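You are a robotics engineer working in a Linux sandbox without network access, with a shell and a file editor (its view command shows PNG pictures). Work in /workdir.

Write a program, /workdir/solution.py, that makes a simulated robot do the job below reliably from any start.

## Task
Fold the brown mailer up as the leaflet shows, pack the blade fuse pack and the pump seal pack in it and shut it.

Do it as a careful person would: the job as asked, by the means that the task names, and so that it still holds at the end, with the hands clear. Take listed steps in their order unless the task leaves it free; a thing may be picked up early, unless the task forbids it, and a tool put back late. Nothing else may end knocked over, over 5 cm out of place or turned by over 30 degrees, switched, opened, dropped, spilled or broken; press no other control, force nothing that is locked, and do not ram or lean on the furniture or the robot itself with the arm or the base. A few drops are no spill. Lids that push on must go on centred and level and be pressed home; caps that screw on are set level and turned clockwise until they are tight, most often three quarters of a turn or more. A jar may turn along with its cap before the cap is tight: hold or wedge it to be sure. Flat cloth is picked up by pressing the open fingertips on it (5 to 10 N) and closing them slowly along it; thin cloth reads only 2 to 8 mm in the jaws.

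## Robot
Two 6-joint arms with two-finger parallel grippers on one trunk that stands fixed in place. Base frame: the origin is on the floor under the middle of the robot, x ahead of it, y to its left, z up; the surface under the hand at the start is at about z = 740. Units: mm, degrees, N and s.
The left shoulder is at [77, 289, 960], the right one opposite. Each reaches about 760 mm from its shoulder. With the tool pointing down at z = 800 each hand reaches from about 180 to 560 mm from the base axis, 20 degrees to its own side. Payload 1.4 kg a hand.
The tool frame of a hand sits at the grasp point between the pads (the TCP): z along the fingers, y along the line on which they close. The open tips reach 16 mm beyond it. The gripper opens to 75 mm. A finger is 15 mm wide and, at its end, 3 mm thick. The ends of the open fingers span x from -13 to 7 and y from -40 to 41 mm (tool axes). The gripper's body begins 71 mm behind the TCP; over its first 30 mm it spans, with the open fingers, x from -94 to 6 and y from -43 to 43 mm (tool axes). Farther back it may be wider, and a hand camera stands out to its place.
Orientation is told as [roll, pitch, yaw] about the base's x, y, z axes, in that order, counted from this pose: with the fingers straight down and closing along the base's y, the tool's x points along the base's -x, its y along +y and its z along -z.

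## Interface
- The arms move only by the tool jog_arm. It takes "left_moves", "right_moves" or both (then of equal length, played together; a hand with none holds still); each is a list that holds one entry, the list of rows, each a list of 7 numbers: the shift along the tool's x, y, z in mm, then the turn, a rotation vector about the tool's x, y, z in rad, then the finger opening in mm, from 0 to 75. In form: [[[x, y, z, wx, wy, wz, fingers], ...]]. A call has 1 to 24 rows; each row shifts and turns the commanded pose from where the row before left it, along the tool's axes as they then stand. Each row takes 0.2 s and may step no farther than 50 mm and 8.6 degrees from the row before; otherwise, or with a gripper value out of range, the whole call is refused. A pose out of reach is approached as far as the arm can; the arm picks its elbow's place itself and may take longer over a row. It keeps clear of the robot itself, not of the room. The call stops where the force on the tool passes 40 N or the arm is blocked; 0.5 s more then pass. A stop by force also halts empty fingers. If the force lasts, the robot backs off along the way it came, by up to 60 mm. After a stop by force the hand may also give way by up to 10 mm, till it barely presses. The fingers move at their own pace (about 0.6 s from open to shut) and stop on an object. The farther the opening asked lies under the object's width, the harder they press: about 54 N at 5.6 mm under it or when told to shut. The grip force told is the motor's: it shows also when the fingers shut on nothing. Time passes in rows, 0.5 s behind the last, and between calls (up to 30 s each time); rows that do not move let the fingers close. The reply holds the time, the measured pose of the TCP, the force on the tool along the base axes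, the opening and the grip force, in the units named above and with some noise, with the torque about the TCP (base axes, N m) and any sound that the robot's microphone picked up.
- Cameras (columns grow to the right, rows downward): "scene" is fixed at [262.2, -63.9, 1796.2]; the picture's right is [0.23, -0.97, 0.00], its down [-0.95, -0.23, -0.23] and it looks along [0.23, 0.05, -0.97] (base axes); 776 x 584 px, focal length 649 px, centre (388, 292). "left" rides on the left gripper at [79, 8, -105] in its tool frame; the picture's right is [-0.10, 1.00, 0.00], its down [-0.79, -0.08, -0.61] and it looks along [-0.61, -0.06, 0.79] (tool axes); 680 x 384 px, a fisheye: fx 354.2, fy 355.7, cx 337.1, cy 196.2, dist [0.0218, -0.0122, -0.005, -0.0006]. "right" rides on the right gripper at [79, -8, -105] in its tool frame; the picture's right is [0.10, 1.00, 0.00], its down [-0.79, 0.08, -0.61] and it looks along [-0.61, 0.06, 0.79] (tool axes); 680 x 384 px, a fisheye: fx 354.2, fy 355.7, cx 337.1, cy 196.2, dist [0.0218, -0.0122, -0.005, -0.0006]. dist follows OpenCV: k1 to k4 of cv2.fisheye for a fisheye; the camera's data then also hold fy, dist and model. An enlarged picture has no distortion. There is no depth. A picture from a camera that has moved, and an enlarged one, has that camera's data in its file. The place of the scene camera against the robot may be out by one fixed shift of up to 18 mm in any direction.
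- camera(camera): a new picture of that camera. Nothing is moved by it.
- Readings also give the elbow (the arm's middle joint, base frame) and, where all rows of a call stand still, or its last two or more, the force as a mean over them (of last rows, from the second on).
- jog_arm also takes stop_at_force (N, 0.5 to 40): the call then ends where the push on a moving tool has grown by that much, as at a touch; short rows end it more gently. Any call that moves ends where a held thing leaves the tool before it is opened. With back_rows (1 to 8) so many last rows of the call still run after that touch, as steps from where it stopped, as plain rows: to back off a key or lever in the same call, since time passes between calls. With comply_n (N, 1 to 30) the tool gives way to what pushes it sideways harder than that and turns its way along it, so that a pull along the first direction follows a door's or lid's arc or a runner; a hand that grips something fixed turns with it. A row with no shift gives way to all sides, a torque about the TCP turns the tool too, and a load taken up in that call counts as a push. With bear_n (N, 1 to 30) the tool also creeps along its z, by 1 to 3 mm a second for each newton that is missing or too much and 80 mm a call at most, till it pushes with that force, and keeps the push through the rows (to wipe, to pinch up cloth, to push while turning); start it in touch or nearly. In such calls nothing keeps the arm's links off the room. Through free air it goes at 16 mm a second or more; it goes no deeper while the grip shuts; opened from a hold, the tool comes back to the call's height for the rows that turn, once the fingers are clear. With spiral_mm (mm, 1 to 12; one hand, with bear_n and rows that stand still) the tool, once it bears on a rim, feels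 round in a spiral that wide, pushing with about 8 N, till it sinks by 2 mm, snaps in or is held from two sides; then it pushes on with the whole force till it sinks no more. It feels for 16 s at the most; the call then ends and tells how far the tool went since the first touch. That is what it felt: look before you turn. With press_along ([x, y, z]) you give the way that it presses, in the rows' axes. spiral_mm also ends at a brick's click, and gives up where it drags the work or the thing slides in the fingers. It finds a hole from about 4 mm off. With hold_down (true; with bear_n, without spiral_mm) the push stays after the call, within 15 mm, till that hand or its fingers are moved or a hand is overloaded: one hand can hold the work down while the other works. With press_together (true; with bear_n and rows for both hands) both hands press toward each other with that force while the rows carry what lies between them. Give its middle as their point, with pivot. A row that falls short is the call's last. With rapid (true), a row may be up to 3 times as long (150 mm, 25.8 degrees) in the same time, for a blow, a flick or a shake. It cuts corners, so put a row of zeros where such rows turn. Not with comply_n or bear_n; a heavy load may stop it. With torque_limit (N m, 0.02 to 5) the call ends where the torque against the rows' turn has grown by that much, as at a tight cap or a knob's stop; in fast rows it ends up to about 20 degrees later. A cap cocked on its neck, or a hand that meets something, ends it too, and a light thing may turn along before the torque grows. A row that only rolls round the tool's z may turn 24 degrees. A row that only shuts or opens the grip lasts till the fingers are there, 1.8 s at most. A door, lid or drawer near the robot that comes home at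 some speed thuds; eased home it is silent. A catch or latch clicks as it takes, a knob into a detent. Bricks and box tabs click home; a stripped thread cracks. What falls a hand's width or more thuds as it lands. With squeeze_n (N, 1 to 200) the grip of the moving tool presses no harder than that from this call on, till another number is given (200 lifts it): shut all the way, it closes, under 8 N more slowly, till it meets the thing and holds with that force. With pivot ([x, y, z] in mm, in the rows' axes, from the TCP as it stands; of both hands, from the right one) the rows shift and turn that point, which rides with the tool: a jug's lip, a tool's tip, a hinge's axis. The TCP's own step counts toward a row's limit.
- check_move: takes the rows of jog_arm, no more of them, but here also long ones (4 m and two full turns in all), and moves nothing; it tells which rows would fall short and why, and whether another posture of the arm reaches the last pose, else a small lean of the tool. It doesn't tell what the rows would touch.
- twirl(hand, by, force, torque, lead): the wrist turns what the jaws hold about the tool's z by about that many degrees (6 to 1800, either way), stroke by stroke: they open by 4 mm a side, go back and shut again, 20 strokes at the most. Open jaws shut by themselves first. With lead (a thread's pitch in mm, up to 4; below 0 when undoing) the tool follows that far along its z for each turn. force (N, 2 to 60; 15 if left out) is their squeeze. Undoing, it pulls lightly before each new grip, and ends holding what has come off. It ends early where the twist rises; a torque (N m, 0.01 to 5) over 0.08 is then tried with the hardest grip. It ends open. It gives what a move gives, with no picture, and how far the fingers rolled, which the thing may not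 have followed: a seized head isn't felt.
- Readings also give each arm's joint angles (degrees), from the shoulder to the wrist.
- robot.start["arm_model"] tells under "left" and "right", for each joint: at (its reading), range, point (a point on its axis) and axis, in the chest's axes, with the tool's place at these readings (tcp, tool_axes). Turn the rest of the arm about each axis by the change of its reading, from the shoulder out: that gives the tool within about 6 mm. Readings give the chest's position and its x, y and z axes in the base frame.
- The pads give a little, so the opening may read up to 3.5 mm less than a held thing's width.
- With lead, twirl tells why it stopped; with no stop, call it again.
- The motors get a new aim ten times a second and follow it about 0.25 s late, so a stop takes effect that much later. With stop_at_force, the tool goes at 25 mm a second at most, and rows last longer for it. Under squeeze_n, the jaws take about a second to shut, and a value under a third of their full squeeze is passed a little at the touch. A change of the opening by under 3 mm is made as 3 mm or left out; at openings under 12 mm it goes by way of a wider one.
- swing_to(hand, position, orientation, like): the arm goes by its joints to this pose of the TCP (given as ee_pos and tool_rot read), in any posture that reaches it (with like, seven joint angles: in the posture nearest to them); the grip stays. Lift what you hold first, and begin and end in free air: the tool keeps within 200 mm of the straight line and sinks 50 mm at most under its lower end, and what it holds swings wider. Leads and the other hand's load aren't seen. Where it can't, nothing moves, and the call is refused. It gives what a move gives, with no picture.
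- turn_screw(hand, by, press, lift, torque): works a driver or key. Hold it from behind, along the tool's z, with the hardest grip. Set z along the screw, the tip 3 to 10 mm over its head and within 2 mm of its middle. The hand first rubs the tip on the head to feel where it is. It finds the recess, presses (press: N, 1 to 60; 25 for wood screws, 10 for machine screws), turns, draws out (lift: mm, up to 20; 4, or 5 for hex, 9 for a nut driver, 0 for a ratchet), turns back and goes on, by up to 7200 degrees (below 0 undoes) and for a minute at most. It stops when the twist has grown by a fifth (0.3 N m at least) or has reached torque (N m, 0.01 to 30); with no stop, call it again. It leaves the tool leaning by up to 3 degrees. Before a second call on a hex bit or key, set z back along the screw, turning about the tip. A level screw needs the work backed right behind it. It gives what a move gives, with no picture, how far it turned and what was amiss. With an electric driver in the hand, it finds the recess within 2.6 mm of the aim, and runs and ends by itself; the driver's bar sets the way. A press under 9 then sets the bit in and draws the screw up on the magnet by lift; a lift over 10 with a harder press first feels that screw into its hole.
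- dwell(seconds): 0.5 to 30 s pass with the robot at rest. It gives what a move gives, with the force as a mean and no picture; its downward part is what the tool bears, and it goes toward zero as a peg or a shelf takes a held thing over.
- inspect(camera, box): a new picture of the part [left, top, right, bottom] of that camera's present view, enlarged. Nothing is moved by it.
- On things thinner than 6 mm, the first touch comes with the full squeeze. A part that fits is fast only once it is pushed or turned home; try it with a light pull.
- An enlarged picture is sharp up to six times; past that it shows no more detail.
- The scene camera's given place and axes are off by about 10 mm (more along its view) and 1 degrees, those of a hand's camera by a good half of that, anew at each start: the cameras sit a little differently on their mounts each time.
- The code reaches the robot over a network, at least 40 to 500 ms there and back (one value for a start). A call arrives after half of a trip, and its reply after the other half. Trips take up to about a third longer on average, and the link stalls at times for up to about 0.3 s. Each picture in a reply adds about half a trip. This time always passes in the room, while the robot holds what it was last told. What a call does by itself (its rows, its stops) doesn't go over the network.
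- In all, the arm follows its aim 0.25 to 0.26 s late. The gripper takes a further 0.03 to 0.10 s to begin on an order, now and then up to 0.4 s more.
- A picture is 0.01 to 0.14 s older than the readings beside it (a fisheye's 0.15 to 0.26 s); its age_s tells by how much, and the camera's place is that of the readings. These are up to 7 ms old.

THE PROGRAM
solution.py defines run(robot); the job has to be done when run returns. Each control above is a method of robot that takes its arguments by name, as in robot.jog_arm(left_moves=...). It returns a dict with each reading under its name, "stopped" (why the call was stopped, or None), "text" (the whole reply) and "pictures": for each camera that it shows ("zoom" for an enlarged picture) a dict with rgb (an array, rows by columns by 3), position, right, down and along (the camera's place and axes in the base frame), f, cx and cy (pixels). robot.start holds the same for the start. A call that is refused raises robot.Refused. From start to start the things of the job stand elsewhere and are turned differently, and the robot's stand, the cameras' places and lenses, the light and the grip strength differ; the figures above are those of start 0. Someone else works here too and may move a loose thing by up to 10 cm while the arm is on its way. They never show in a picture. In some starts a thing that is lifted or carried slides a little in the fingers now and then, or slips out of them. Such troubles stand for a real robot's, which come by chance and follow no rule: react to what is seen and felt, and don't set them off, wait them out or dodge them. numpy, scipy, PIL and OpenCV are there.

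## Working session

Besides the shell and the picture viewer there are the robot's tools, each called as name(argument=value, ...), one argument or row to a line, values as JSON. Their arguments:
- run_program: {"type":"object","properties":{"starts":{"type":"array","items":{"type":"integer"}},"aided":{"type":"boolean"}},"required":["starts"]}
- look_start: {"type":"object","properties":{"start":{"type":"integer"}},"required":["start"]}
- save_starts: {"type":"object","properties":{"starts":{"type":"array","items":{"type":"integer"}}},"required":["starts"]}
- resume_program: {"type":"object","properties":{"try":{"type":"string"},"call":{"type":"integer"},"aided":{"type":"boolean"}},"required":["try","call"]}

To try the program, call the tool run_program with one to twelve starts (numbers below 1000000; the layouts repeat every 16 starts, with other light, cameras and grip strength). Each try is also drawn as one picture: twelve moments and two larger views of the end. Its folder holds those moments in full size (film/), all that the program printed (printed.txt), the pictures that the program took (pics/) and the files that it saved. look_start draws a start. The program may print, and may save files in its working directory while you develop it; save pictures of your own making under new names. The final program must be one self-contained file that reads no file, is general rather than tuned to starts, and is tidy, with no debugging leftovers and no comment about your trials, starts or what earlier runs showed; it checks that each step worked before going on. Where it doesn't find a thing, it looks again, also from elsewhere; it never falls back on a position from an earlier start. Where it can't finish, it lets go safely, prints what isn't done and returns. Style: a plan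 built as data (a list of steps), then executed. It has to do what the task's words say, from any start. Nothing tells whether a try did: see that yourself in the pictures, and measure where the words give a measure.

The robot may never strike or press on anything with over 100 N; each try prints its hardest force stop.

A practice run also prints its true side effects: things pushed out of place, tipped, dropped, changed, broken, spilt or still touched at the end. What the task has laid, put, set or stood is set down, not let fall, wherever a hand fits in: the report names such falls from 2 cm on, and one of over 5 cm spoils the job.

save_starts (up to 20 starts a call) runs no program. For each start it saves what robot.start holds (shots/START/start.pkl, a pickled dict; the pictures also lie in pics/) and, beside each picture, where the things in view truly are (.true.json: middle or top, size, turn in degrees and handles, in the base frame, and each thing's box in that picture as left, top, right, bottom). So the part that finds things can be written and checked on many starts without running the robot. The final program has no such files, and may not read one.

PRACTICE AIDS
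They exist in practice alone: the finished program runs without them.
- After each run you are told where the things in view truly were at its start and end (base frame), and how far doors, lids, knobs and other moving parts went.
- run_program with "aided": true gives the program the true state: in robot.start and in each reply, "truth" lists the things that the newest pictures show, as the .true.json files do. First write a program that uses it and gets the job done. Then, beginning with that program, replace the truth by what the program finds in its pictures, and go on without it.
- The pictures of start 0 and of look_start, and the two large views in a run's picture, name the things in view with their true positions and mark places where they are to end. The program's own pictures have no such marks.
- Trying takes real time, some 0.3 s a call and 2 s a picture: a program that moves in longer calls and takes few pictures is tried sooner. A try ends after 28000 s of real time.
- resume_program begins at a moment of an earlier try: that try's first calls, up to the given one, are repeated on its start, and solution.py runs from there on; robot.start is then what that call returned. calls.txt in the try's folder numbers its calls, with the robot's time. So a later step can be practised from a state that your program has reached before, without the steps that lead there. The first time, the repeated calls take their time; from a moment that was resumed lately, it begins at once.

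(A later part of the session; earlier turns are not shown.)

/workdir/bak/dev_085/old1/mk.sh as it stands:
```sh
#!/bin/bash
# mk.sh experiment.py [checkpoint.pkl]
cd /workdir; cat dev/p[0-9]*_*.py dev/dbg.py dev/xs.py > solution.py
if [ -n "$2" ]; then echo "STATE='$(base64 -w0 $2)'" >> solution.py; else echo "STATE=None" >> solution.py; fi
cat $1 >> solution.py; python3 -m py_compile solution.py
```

View /tmp/m.png

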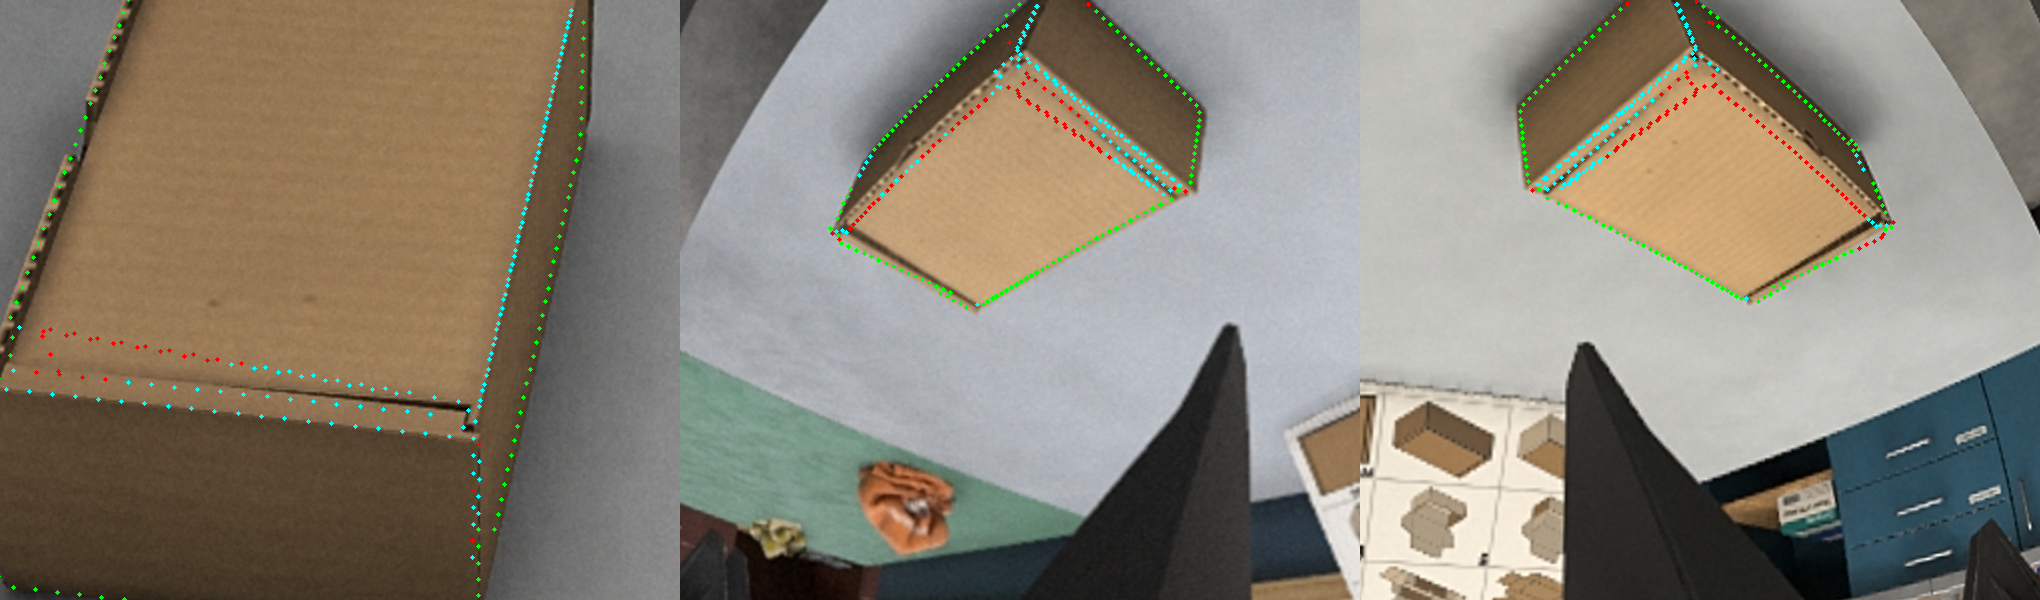

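```bash
cd /workdir; ls; ls dev; wc -l dev/*.py; cat dev/clean.sh; cat dev/mk.sh
```

```text
__pycache__
bak
dev
old
pics
runs
shots
solution.py
start0
arm.py
build.sh
clean.sh
clr.py
core.py
dbg.py
ed.py
exp.py
fake.py
flatfit.py
kin.py
mk.sh
model.py
mont.py
old1
p1_geom.py
p2_arm.py
p3_mailer.py
p4_vision.py
p4b_see.py
p5_base.py
p6_steps.py
t_lib.py
t_old.py
t_reg.py
t_search.py
t_see.py
t_set.py
tm.py
xs.py
   103 dev/arm.py
    87 dev/clr.py
    13 dev/core.py
   182 dev/dbg.py
     4 dev/ed.py
    76 dev/exp.py
    58 dev/fake.py
    42 dev/flatfit.py
    28 dev/kin.py
    44 dev/model.py
    13 dev/mont.py
    63 dev/p1_geom.py
   308 dev/p2_arm.py
    79 dev/p3_mailer.py
   106 dev/p4_vision.py
   268 dev/p4b_see.py
   334 dev/p5_base.py
   688 dev/p6_steps.py
    20 dev/t_lib.py
    11 dev/t_old.py
    24 dev/t_reg.py
    15 dev/t_search.py
    11 dev/t_see.py
    17 dev/t_set.py
     9 dev/tm.py
    16 dev/xs.py
  2619 total
#!/bin/bash
# the final build
cd /workdir; cat dev/p[0-9]*_*.py | python3 -c "
import sys,re
print(re.sub(r'\n{4,}', '\n\n\n', sys.stdin.read()).rstrip())" > ${1:-solution.py}; python3 -m py_compile ${1:-solution.py}
#!/bin/bash
# mk.sh LAST LOUD [checkpoint.pkl [FIRST]]   (development build)
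cd /workdir; cat dev/p[0-9]*_*.py dev/dbg.py > solution.py; echo "LAST=$1; LOUD=$2; FIRST=${4:-0}" >> solution.py
if [ -n "$3" ]; then echo "STATE='$(base64 -w0 $3)'" >> solution.py; python3 -c "import pickle;print('call',pickle.load(open('$3','rb'))['n'])"; else echo "STATE=None" >> solution.py; fi
python3 -m py_compile solution.py
```

```bash
cd /workdir; cat dev/p5_base.py
```

```text
# ---------------------------------------------------------------- moves in the mailer's frame

class Way:
    """A hand's path in the mailer's frame, given as for the right hand. What a waypoint omits stays as it was."""

    def __init__(self, job, name):
        self.name, self.hand, self.aims = name, job.rig.hands[name], []
        self.origin, self.M = job.shape.origin, rotz(job.shape.yaw)
        self.flip = vec(self.hand.side, 1, 1)

    def local(self, aim):
        return self.flip * (self.M.T @ (aim.tip - self.origin))

    def tip(self, finger=None):
        """Where the fingertip has really got to."""
        return self.local(self.hand.here(self.hand.aim.finger if finger is None else finger * self.hand.side))

    def settle(self):
        """Take the place where the fingertip rests as its aim."""
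        self.hand.aim.tip = self.hand.here(self.hand.aim.finger).tip
        return self

    def arc(self, hinge, out, radius, angles, force=0.0, thrust=0.0, pace=None, lean=None, up=UP):
        """Swing the fingertip about a crease, pushing along the swing with force and toward the crease with thrust."""
        for angle in angles:
            radial, ahead = cos(angle) * out + sin(angle) * up, cos(angle) * up - sin(angle) * out
            self.to(hinge + radius * radial, lean and lean(angle), push=force * ahead - thrust * radial, pace=pace)
        return self

    def to(self, tip=None, lean=None, gap=None, finger=None, push=None, pace=None, by=(0, 0, 0)):
        last = self.aims[-1] if self.aims else self.hand.aim
        last = last.by_finger(last.finger if finger is None else finger * self.hand.side)
        tip = (self.local(last) if tip is None else np.array(tip, float)) + by
        self.aims.append(Aim(self.origin + self.M @ (self.flip * tip),
                             last.R if lean is None else self.M @ attitude(self.hand.side, *lean),
                             last.gap if gap is None else gap, last.finger,
                             last.push if push is None else self.M @ (self.flip * push), pace or last.pace))
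        return self


FAST, STEADY, GENTLE, SLOW, CREEP = 200, 60, 40, 25, 10    # mm/s
NONE = (0, 0, 0)
RIGHT, BACK = vec(1, 0, 0), vec(0, 1, 0)
WATCH = (    # fingertips and leans from which a free hand looks at the mailer
    ((230, -34, 233), (25, 13, 24)), ((250, 95, 215), (46, 10, 14)), ((215, -30, 165), (75, 38, 0)))
SURVEY = (    # fingertip, lean and opening for the views that calibrate an arm
    ((60, -20, 110), (0, 0, 0), 75), ((30, 10, 70), (-78, 11, 0), 75), ((130, 60, 70), (-25, 42, 8), 75),
    ((150, -10, 60), (78, 45, 0), 0), ((100, -60, 60), (62, 20, 26), 0), ((70, 60, 80), (0, 9, 38), 0),
    ((30, 20, 60), (125, 35, 5), 0), ((60, 40, 90), (22, 11, -11), 75), (*WATCH[0], 75))
HOLDS = {    # fingertip, lean, opening and height of approach for holding the mailer still
    'back wall': ((45, 102, 0), (90, 35, -12), 0, 50),
    'side flap': ((180, 0, 0), (90, 43, 0), 64, 50),
    'front wall': ((52, -56.5, 49), (90, 50, 0), 36, 45),
}


class Bench:
    """The hands, what is known of the mailer, and the looks and moves that many steps share."""

    def __init__(self, robot):
        self.rig = Rig(robot)
        self.shape = Shape(vec(400, 0, TABLE), -90, dict.fromkeys(NAMES[1:], 0.0))
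        self.scene = np.zeros(3), np.eye(3)    # shift and turn that correct the scene camera's given pose
        self.home = None                       # where the mailer is to stand for the work
        self.holder = self.held = None
        self.locked = set()                    # the sides whose walls have clicked home

    def is_home(self, slack=1):
        off = np.abs((self.shape.origin - self.home) / (5, 10, 1)).max()
        return off < slack and abs(self.shape.yaw + 90) < 3 * slack

    def way(self, name):
        return Way(self, name)

    def run(self, *ways, **options):
        paths = {way.name: way.aims for way in ways}
        for way in ways:
            way.aims = []
        return self.rig.move(paths, **options)

    def follow(self, way, limit=2.0, patience=0):
        """Go waypoint by waypoint, adding to the push what it takes to keep the fingertip on its path.
        patience: so many more times it tries for a waypoint that it falls short of."""
        extra, path, way.aims = np.zeros(3), way.aims, []
        for aim in path:
            planned = aim.push
            for _ in range(1 + patience):
                aim.push = planned + extra
                if not self.rig.move({way.name: [aim]}):
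                    return False
                short = aim.tip - way.hand.here(aim.finger).tip
                extra = extra + 0.09 * short
                extra *= limit / max(limit, np.linalg.norm(extra))
                if short[2] < -18 or np.linalg.norm(short) > 25:
                    return False
                if np.linalg.norm(short) < 4.5:
                    break
        return True

    def park(self, *names):
        paths = {}
        for name in names:
            hand = self.rig.hands[name]
            above = vec(*hand.aim.tip[:2], max(hand.aim.tip[2], TABLE + 150))
            R = rotz(-90 - 25 * hand.side) @ attitude(hand.side, 0)
            paths[name] = [Aim(above, hand.aim.R, hand.aim.gap, hand.aim.finger, pace=FAST),
                           Aim((280, -430 * hand.side, TABLE + 185), R, hand.aim.gap, pace=FAST)]
        self.rig.move(paths)

    def view(self, camera, enlarged=False):
        hands = self.rig.hands
        balls = np.concatenate([hand.balls(name != camera) for name, hand in hands.items()])
        if camera != 'scene':
            return View(self.rig.picture(camera), *hands[camera].camera(), balls)
        box, whole = None, self.rig.robot.start['pictures']['scene']
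        if enlarged:
            place, axes = camera_pose(whole)
            pixels = project(whole, (self.shape.points - place - self.scene[0]) @ self.scene[1] @ axes)
            size = whole['rgb'].shape[1::-1]
            box = [int(v) for v in np.r_[np.maximum(pixels.min(0) - 35, 0), np.minimum(pixels.max(0) + 35, size)]]
        picture = self.rig.picture(camera, box)
        place, axes = camera_pose(picture)
        return View(picture, place + self.scene[0], self.scene[1] @ axes, balls)

    def measure(self, views, expected):
        """Fit the mailer to these views; expected gives the likely angles of the creases just worked on.
        None if it does not fit, else how clearly the views tell those angles."""
        shape = Shape(self.shape.origin, self.shape.yaw, {**self.shape.angles, **expected})
        play = {name: 6 if name in expected or name in LARGE and angle > 15 else 1.5
                for name, angle in shape.angles.items()}
        fixed = [f'{side} {part}' for side in self.locked
                 for part in ('outer', 'top', 'inner', 'front ear', 'back ear')]
        for name in fixed + ['front', 'back'] * (len(self.locked) == 2):
            shape, play[name] = shape.folded(name, 90), 0.01
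        for searching in (False, True):
            if searching:
                shape = search([self.view('scene'), *views[1:]], shape, shape.yaw + np.arange(-48, 49, 4))
            fit, leads = shape, {}
            doubted = [name for name in NAMES
                       if name not in fixed and (name in expected or searching and name in LARGE)]
            for _ in range(2):
                rough = fit = settle(views, fit, play)
                for name in doubted:
                    fit, leads[name] = scan(views, fit, name)
                if all(abs(fit.angles[name] - rough.angles[name]) < 15 for name in leads):
                    break
            fit, borne_out = refine(views, fit, play, (6, 4, 3))
            if borne_out:
                self.shape = fit
                hidden = ('tuck',) * int(fit.angles['lid'] > ENTRY)
                return min((leads[name] for name in expected if name in leads and name not in hidden), default=99)
        return None

    def squared(self, name, tip, lean, gap):
        """An aim near the mailer, as if that lay square to the robot."""
        side, M = SIDE[name], rotz(-90)
        return Aim(self.shape.origin + M @ (vec(side, 1, 1) * tip), M @ attitude(side, *lean), gap, pace=FAST)

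    def see(self, expected=None):
        """Measure the mailer with the scene camera and the free hands; these look from more sides while in doubt."""
        free, views, lead = [name for name in SIDE if name != self.holder], [], None
        for tip, lean in WATCH:
            aims = {name: self.squared(name, tip, lean, self.rig.hands[name].aim.gap) for name in free}
            paths = {name: [aim] * 3 for name, aim in aims.items()
                     if np.linalg.norm(aim.tip - self.rig.hands[name].aim.tip) > 25}
            if paths:
                self.rig.move(paths)
            views = [self.view('scene', True), *views[1:], *map(self.view, free)]
            lead = self.measure(views, expected or {})
            if lead is not None and lead > 5:
                break
        if lead is None:
            raise Failed('the mailer does not look as it should')

    def find_blank(self):
        """Search the table for the flat blank with each camera, and take the middle one of their answers."""
        self.park(*SIDE)
        self.rig.move({name: [Aim((370, -240 * side, TABLE + 280), rotz(-90) @ attitude(side, 60, 30, 30), 75,
                                  pace=FAST)] * 3 for name, side in SIDE.items()})
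        views = [self.view(name) for name in SIDE]
        self.park(*SIDE)
        found = [search([view], self.shape, np.arange(-270, 90, 4)) for view in (*views, self.view('scene'))]
        self.shape = Shape(np.median([shape.origin for shape in found], 0), np.median([shape.yaw for shape in found]),
                           self.shape.angles)

    def sight(self, view):
        """The camera's pose in the frame of the flat blank, which is sought anew if it is not where expected."""
        return (fit_flat(view, self.shape)
                or fit_flat(view, search([view], self.shape, self.shape.yaw + np.arange(-12, 13, 4))))

    def survey(self):
        """Look at the flat blank from many sides with each hand, and calibrate the arms and the scene camera on it."""
        self.find_blank()
        scene = self.view('scene', True)
        scene_fit = self.sight(scene)
        views, tips = {}, {}
        for name, hand in self.rig.hands.items():
            views[name], images = [], {0: [], 75: []}
            for tip, lean, gap in SURVEY:
                aim = self.squared(name, tip, lean, gap)
                aims = [Aim(aim.tip + (dx, -hand.side * dy, 0), aim.R, gap, pace=FAST)
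                        for dx, dy in ((0, 0), (30, 0), (-30, 0), (0, 50), (60, 0), (-50, 50), (60, 60), (100, 30))]
                aims = [aim for aim in aims if aim.margin(hand.side) > 7]
                if aims:
                    self.rig.move({name: aims[:1] * 4})
                    view = self.view(name)
                    images[gap].append(view.picture['rgb'])
                    fit = self.sight(view)
                    if fit:
                        views[name].append((hand.q, hand.heading, *fit))
            if len(views[name]) < 5 or not all(images.values()):
                return False
            tips[name] = view.picture, np.r_[finger_tips(images[75], 2), finger_tips(images[0], 1)]
        origin, yaw, error = calibrate(list(self.rig.hands.values()), views, tips, self.shape)
        self.shape = Shape(origin, yaw, self.shape.angles)
        if scene_fit:
            place, axes = camera_pose(scene.picture)
            self.scene = origin + rotz(yaw) @ scene_fit[0] - place, rotz(yaw) @ scene_fit[1] @ axes.T
        return error < 1.5 and self.measure([self.view(camera, True) for camera in ('scene', *SIDE)], {}) is not None

    def press(self, way, spot, lean, gap, height, force=22):
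        """Set the fingertips down on the card and bear on it."""
        way.to(spot, lean, gap, 0, NONE, FAST, UP * height).to(spot, pace=STEADY, by=UP * 10).to(spot, pace=SLOW)
        self.run(way)
        self.run(way.to(way.tip() - UP * 2, push=-UP * force))

    def release(self, way, height=60):
        way.to(way.tip(), push=-UP * 2).to(by=UP * 8, push=NONE, pace=SLOW).to(by=UP * (height - 8), pace=FAST)
        self.run(way)

    def steer(self, name, push):
        """Bring the mailer back to its place with the hand that has hold of it."""
        way = self.way(name)
        tip, R = way.tip(), way.M.T @ way.hand.aim.R
        self.shape = Shape(self.home, -90, self.shape.angles)
        way = self.way(name).to(push=push).to(tip, pace=GENTLE)
        way.aims[-1].R = way.M @ R
        self.run(way.to().to())

    def hold(self, name, part):
        """Hold the mailer still by this part with this hand, and see where it then stands."""
        spot, lean, gap, height = HOLDS[part]
        for tries in itertools.count():
            if self.holder and not self.is_home(5):
                self.steer(self.holder, -10 * UP)
            elif (self.holder, self.held) == (name, part) and np.linalg.norm(self.way(name).tip(0) - spot) < 14:
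                return
            if tries == 3:
                raise Failed(f'the {name} hand gets no hold on the {part}')
            if self.holder:
                self.let_go()
                self.see()
            if part != 'front wall' and not self.is_home(5):
                self.go_home()
            way = self.way(name)
            if part == 'front wall':
                way.to((170, -70, 130), lean, gap, 0, NONE, FAST).to(spot, by=(8, 0, height)).to(spot, pace=STEADY)
                self.run(way.to().to())
                self.rig.grip(name, 0, 40)
                if not self.is_home(2):
                    self.steer(name, NONE)
                way = self.way(name)
                self.run(way.to(way.tip(), push=-UP * 19))
            else:
                self.press(way, spot, lean, gap, height)
            self.holder, self.held = name, part
            self.see()

    def let_go(self):
        """Take the holding hand off the mailer."""
        if not self.holder:
            return
        way, (_, _, gap, height) = self.way(self.holder), HOLDS[self.held]
        if self.held == 'front wall':
            self.run(way.to(way.tip(), push=NONE))
            self.rig.grip(way.name, gap)
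            self.run(way.to(by=(8, 0, height), pace=STEADY).to((170, -70, 130), pace=FAST))
        else:
            self.release(way, height)
        self.holder = self.held = None

    def catch(self, way, crease, edge, leans, gap, finger):
        """Draw the pad of an open finger against a flat edge and ease that edge up, twice, to get a good purchase.
        Gives the middle and the radius of the arc on which the fingertip can now lift it."""
        out = unit(edge - crease)
        for lean, height, angles in zip(leans, (50, 10), ((0, 1, 2.5, 6, 3), (0, 1.5))):
            way.to(edge + 6 * out + UP * height, lean, gap, finger, NONE, FAST).to(by=UP * (8 - height), pace=STEADY)
            self.run(way.to(by=UP * -9, pace=CREEP))
            table = way.tip()[2]
            for force in (3, 6, 8):
                if force < 8 or (way.tip() - edge) @ out > 5:
                    self.run(way.to(edge + UP * (table - 2), push=-force * out))
            radius = (way.settle().tip() - crease) @ out
            hinge = way.tip() - radius * out
            for angle in angles:
                self.run(way.arc(hinge, out, radius, [angle], 0.04 * angle, 3.3, 15))
            if height > 10:
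                self.run(way.to(by=9 * out, push=NONE))
        return hinge, radius

    def drag(self, origin, yaw):
        """Slide the mailer to this pose under a fingertip of each hand."""
        force, ways, start = 8, [self.way(name) for name in SIDE], self.shape
        across = rotz(-90 - (start.yaw + yaw) / 2) @ vec(112 if start.angles['back'] < 20 else 180, 0, 0)
        for way in ways:
            way.to(way.flip * across * way.hand.side + UP * 90, None, 0, 0, NONE, FAST)
            way.aims[-1].R = rotz(-90) @ attitude(way.hand.side, 80, 28, 8)
            way.to(by=UP * -78, pace=STEADY).to(by=UP * -12, pace=SLOW)
        self.run(*ways)
        self.run(*[way.to(way.tip() - UP * 2, push=-UP * force) for way in ways])
        paths = {way.name: [way.hand.aim] for way in ways}
        for way in ways:
            spot, path = way.flip * way.tip() - UP * 2, paths[way.name]
            for t in np.linspace(0, 1, 7)[1:]:
                tip = start.origin + t * (origin - start.origin) + rotz(start.yaw + t * (yaw - start.yaw)) @ spot
                path.append(Aim(tip, path[0].R, 0, 0, force * (0.4 * unit(tip - path[-1].tip) - UP), STEADY))
            path[-1].tip += min(6, np.linalg.norm(path[-1].tip - path[0].tip)) * unit(path[-1].tip - path[-2].tip)
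        self.rig.move(paths)
        for _ in range(2):
            self.rig.move({name: [Aim(hand.aim.tip + (paths[name][-1].tip - hand.here().tip) * vec(1, 1, 0),
                                      hand.aim.R, 0, 0, hand.aim.push, SLOW)] for name, hand in self.rig.hands.items()})
        self.shape = Shape(origin, yaw, start.angles)
        ways = [self.way(name) for name in SIDE]
        for way in ways:
            way.to(way.tip() - UP * 2, push=-UP * force).to(push=NONE)
            way.to(by=UP * 10, pace=SLOW).to(by=UP * 80, pace=FAST)
        self.run(*ways)

    def go_home(self):
        far = np.linalg.norm(self.shape.origin - self.home) > 40
        self.drag(self.home, self.shape.yaw + np.clip(-90 - self.shape.yaw, -35, 35) * (not far))
        self.see()
```

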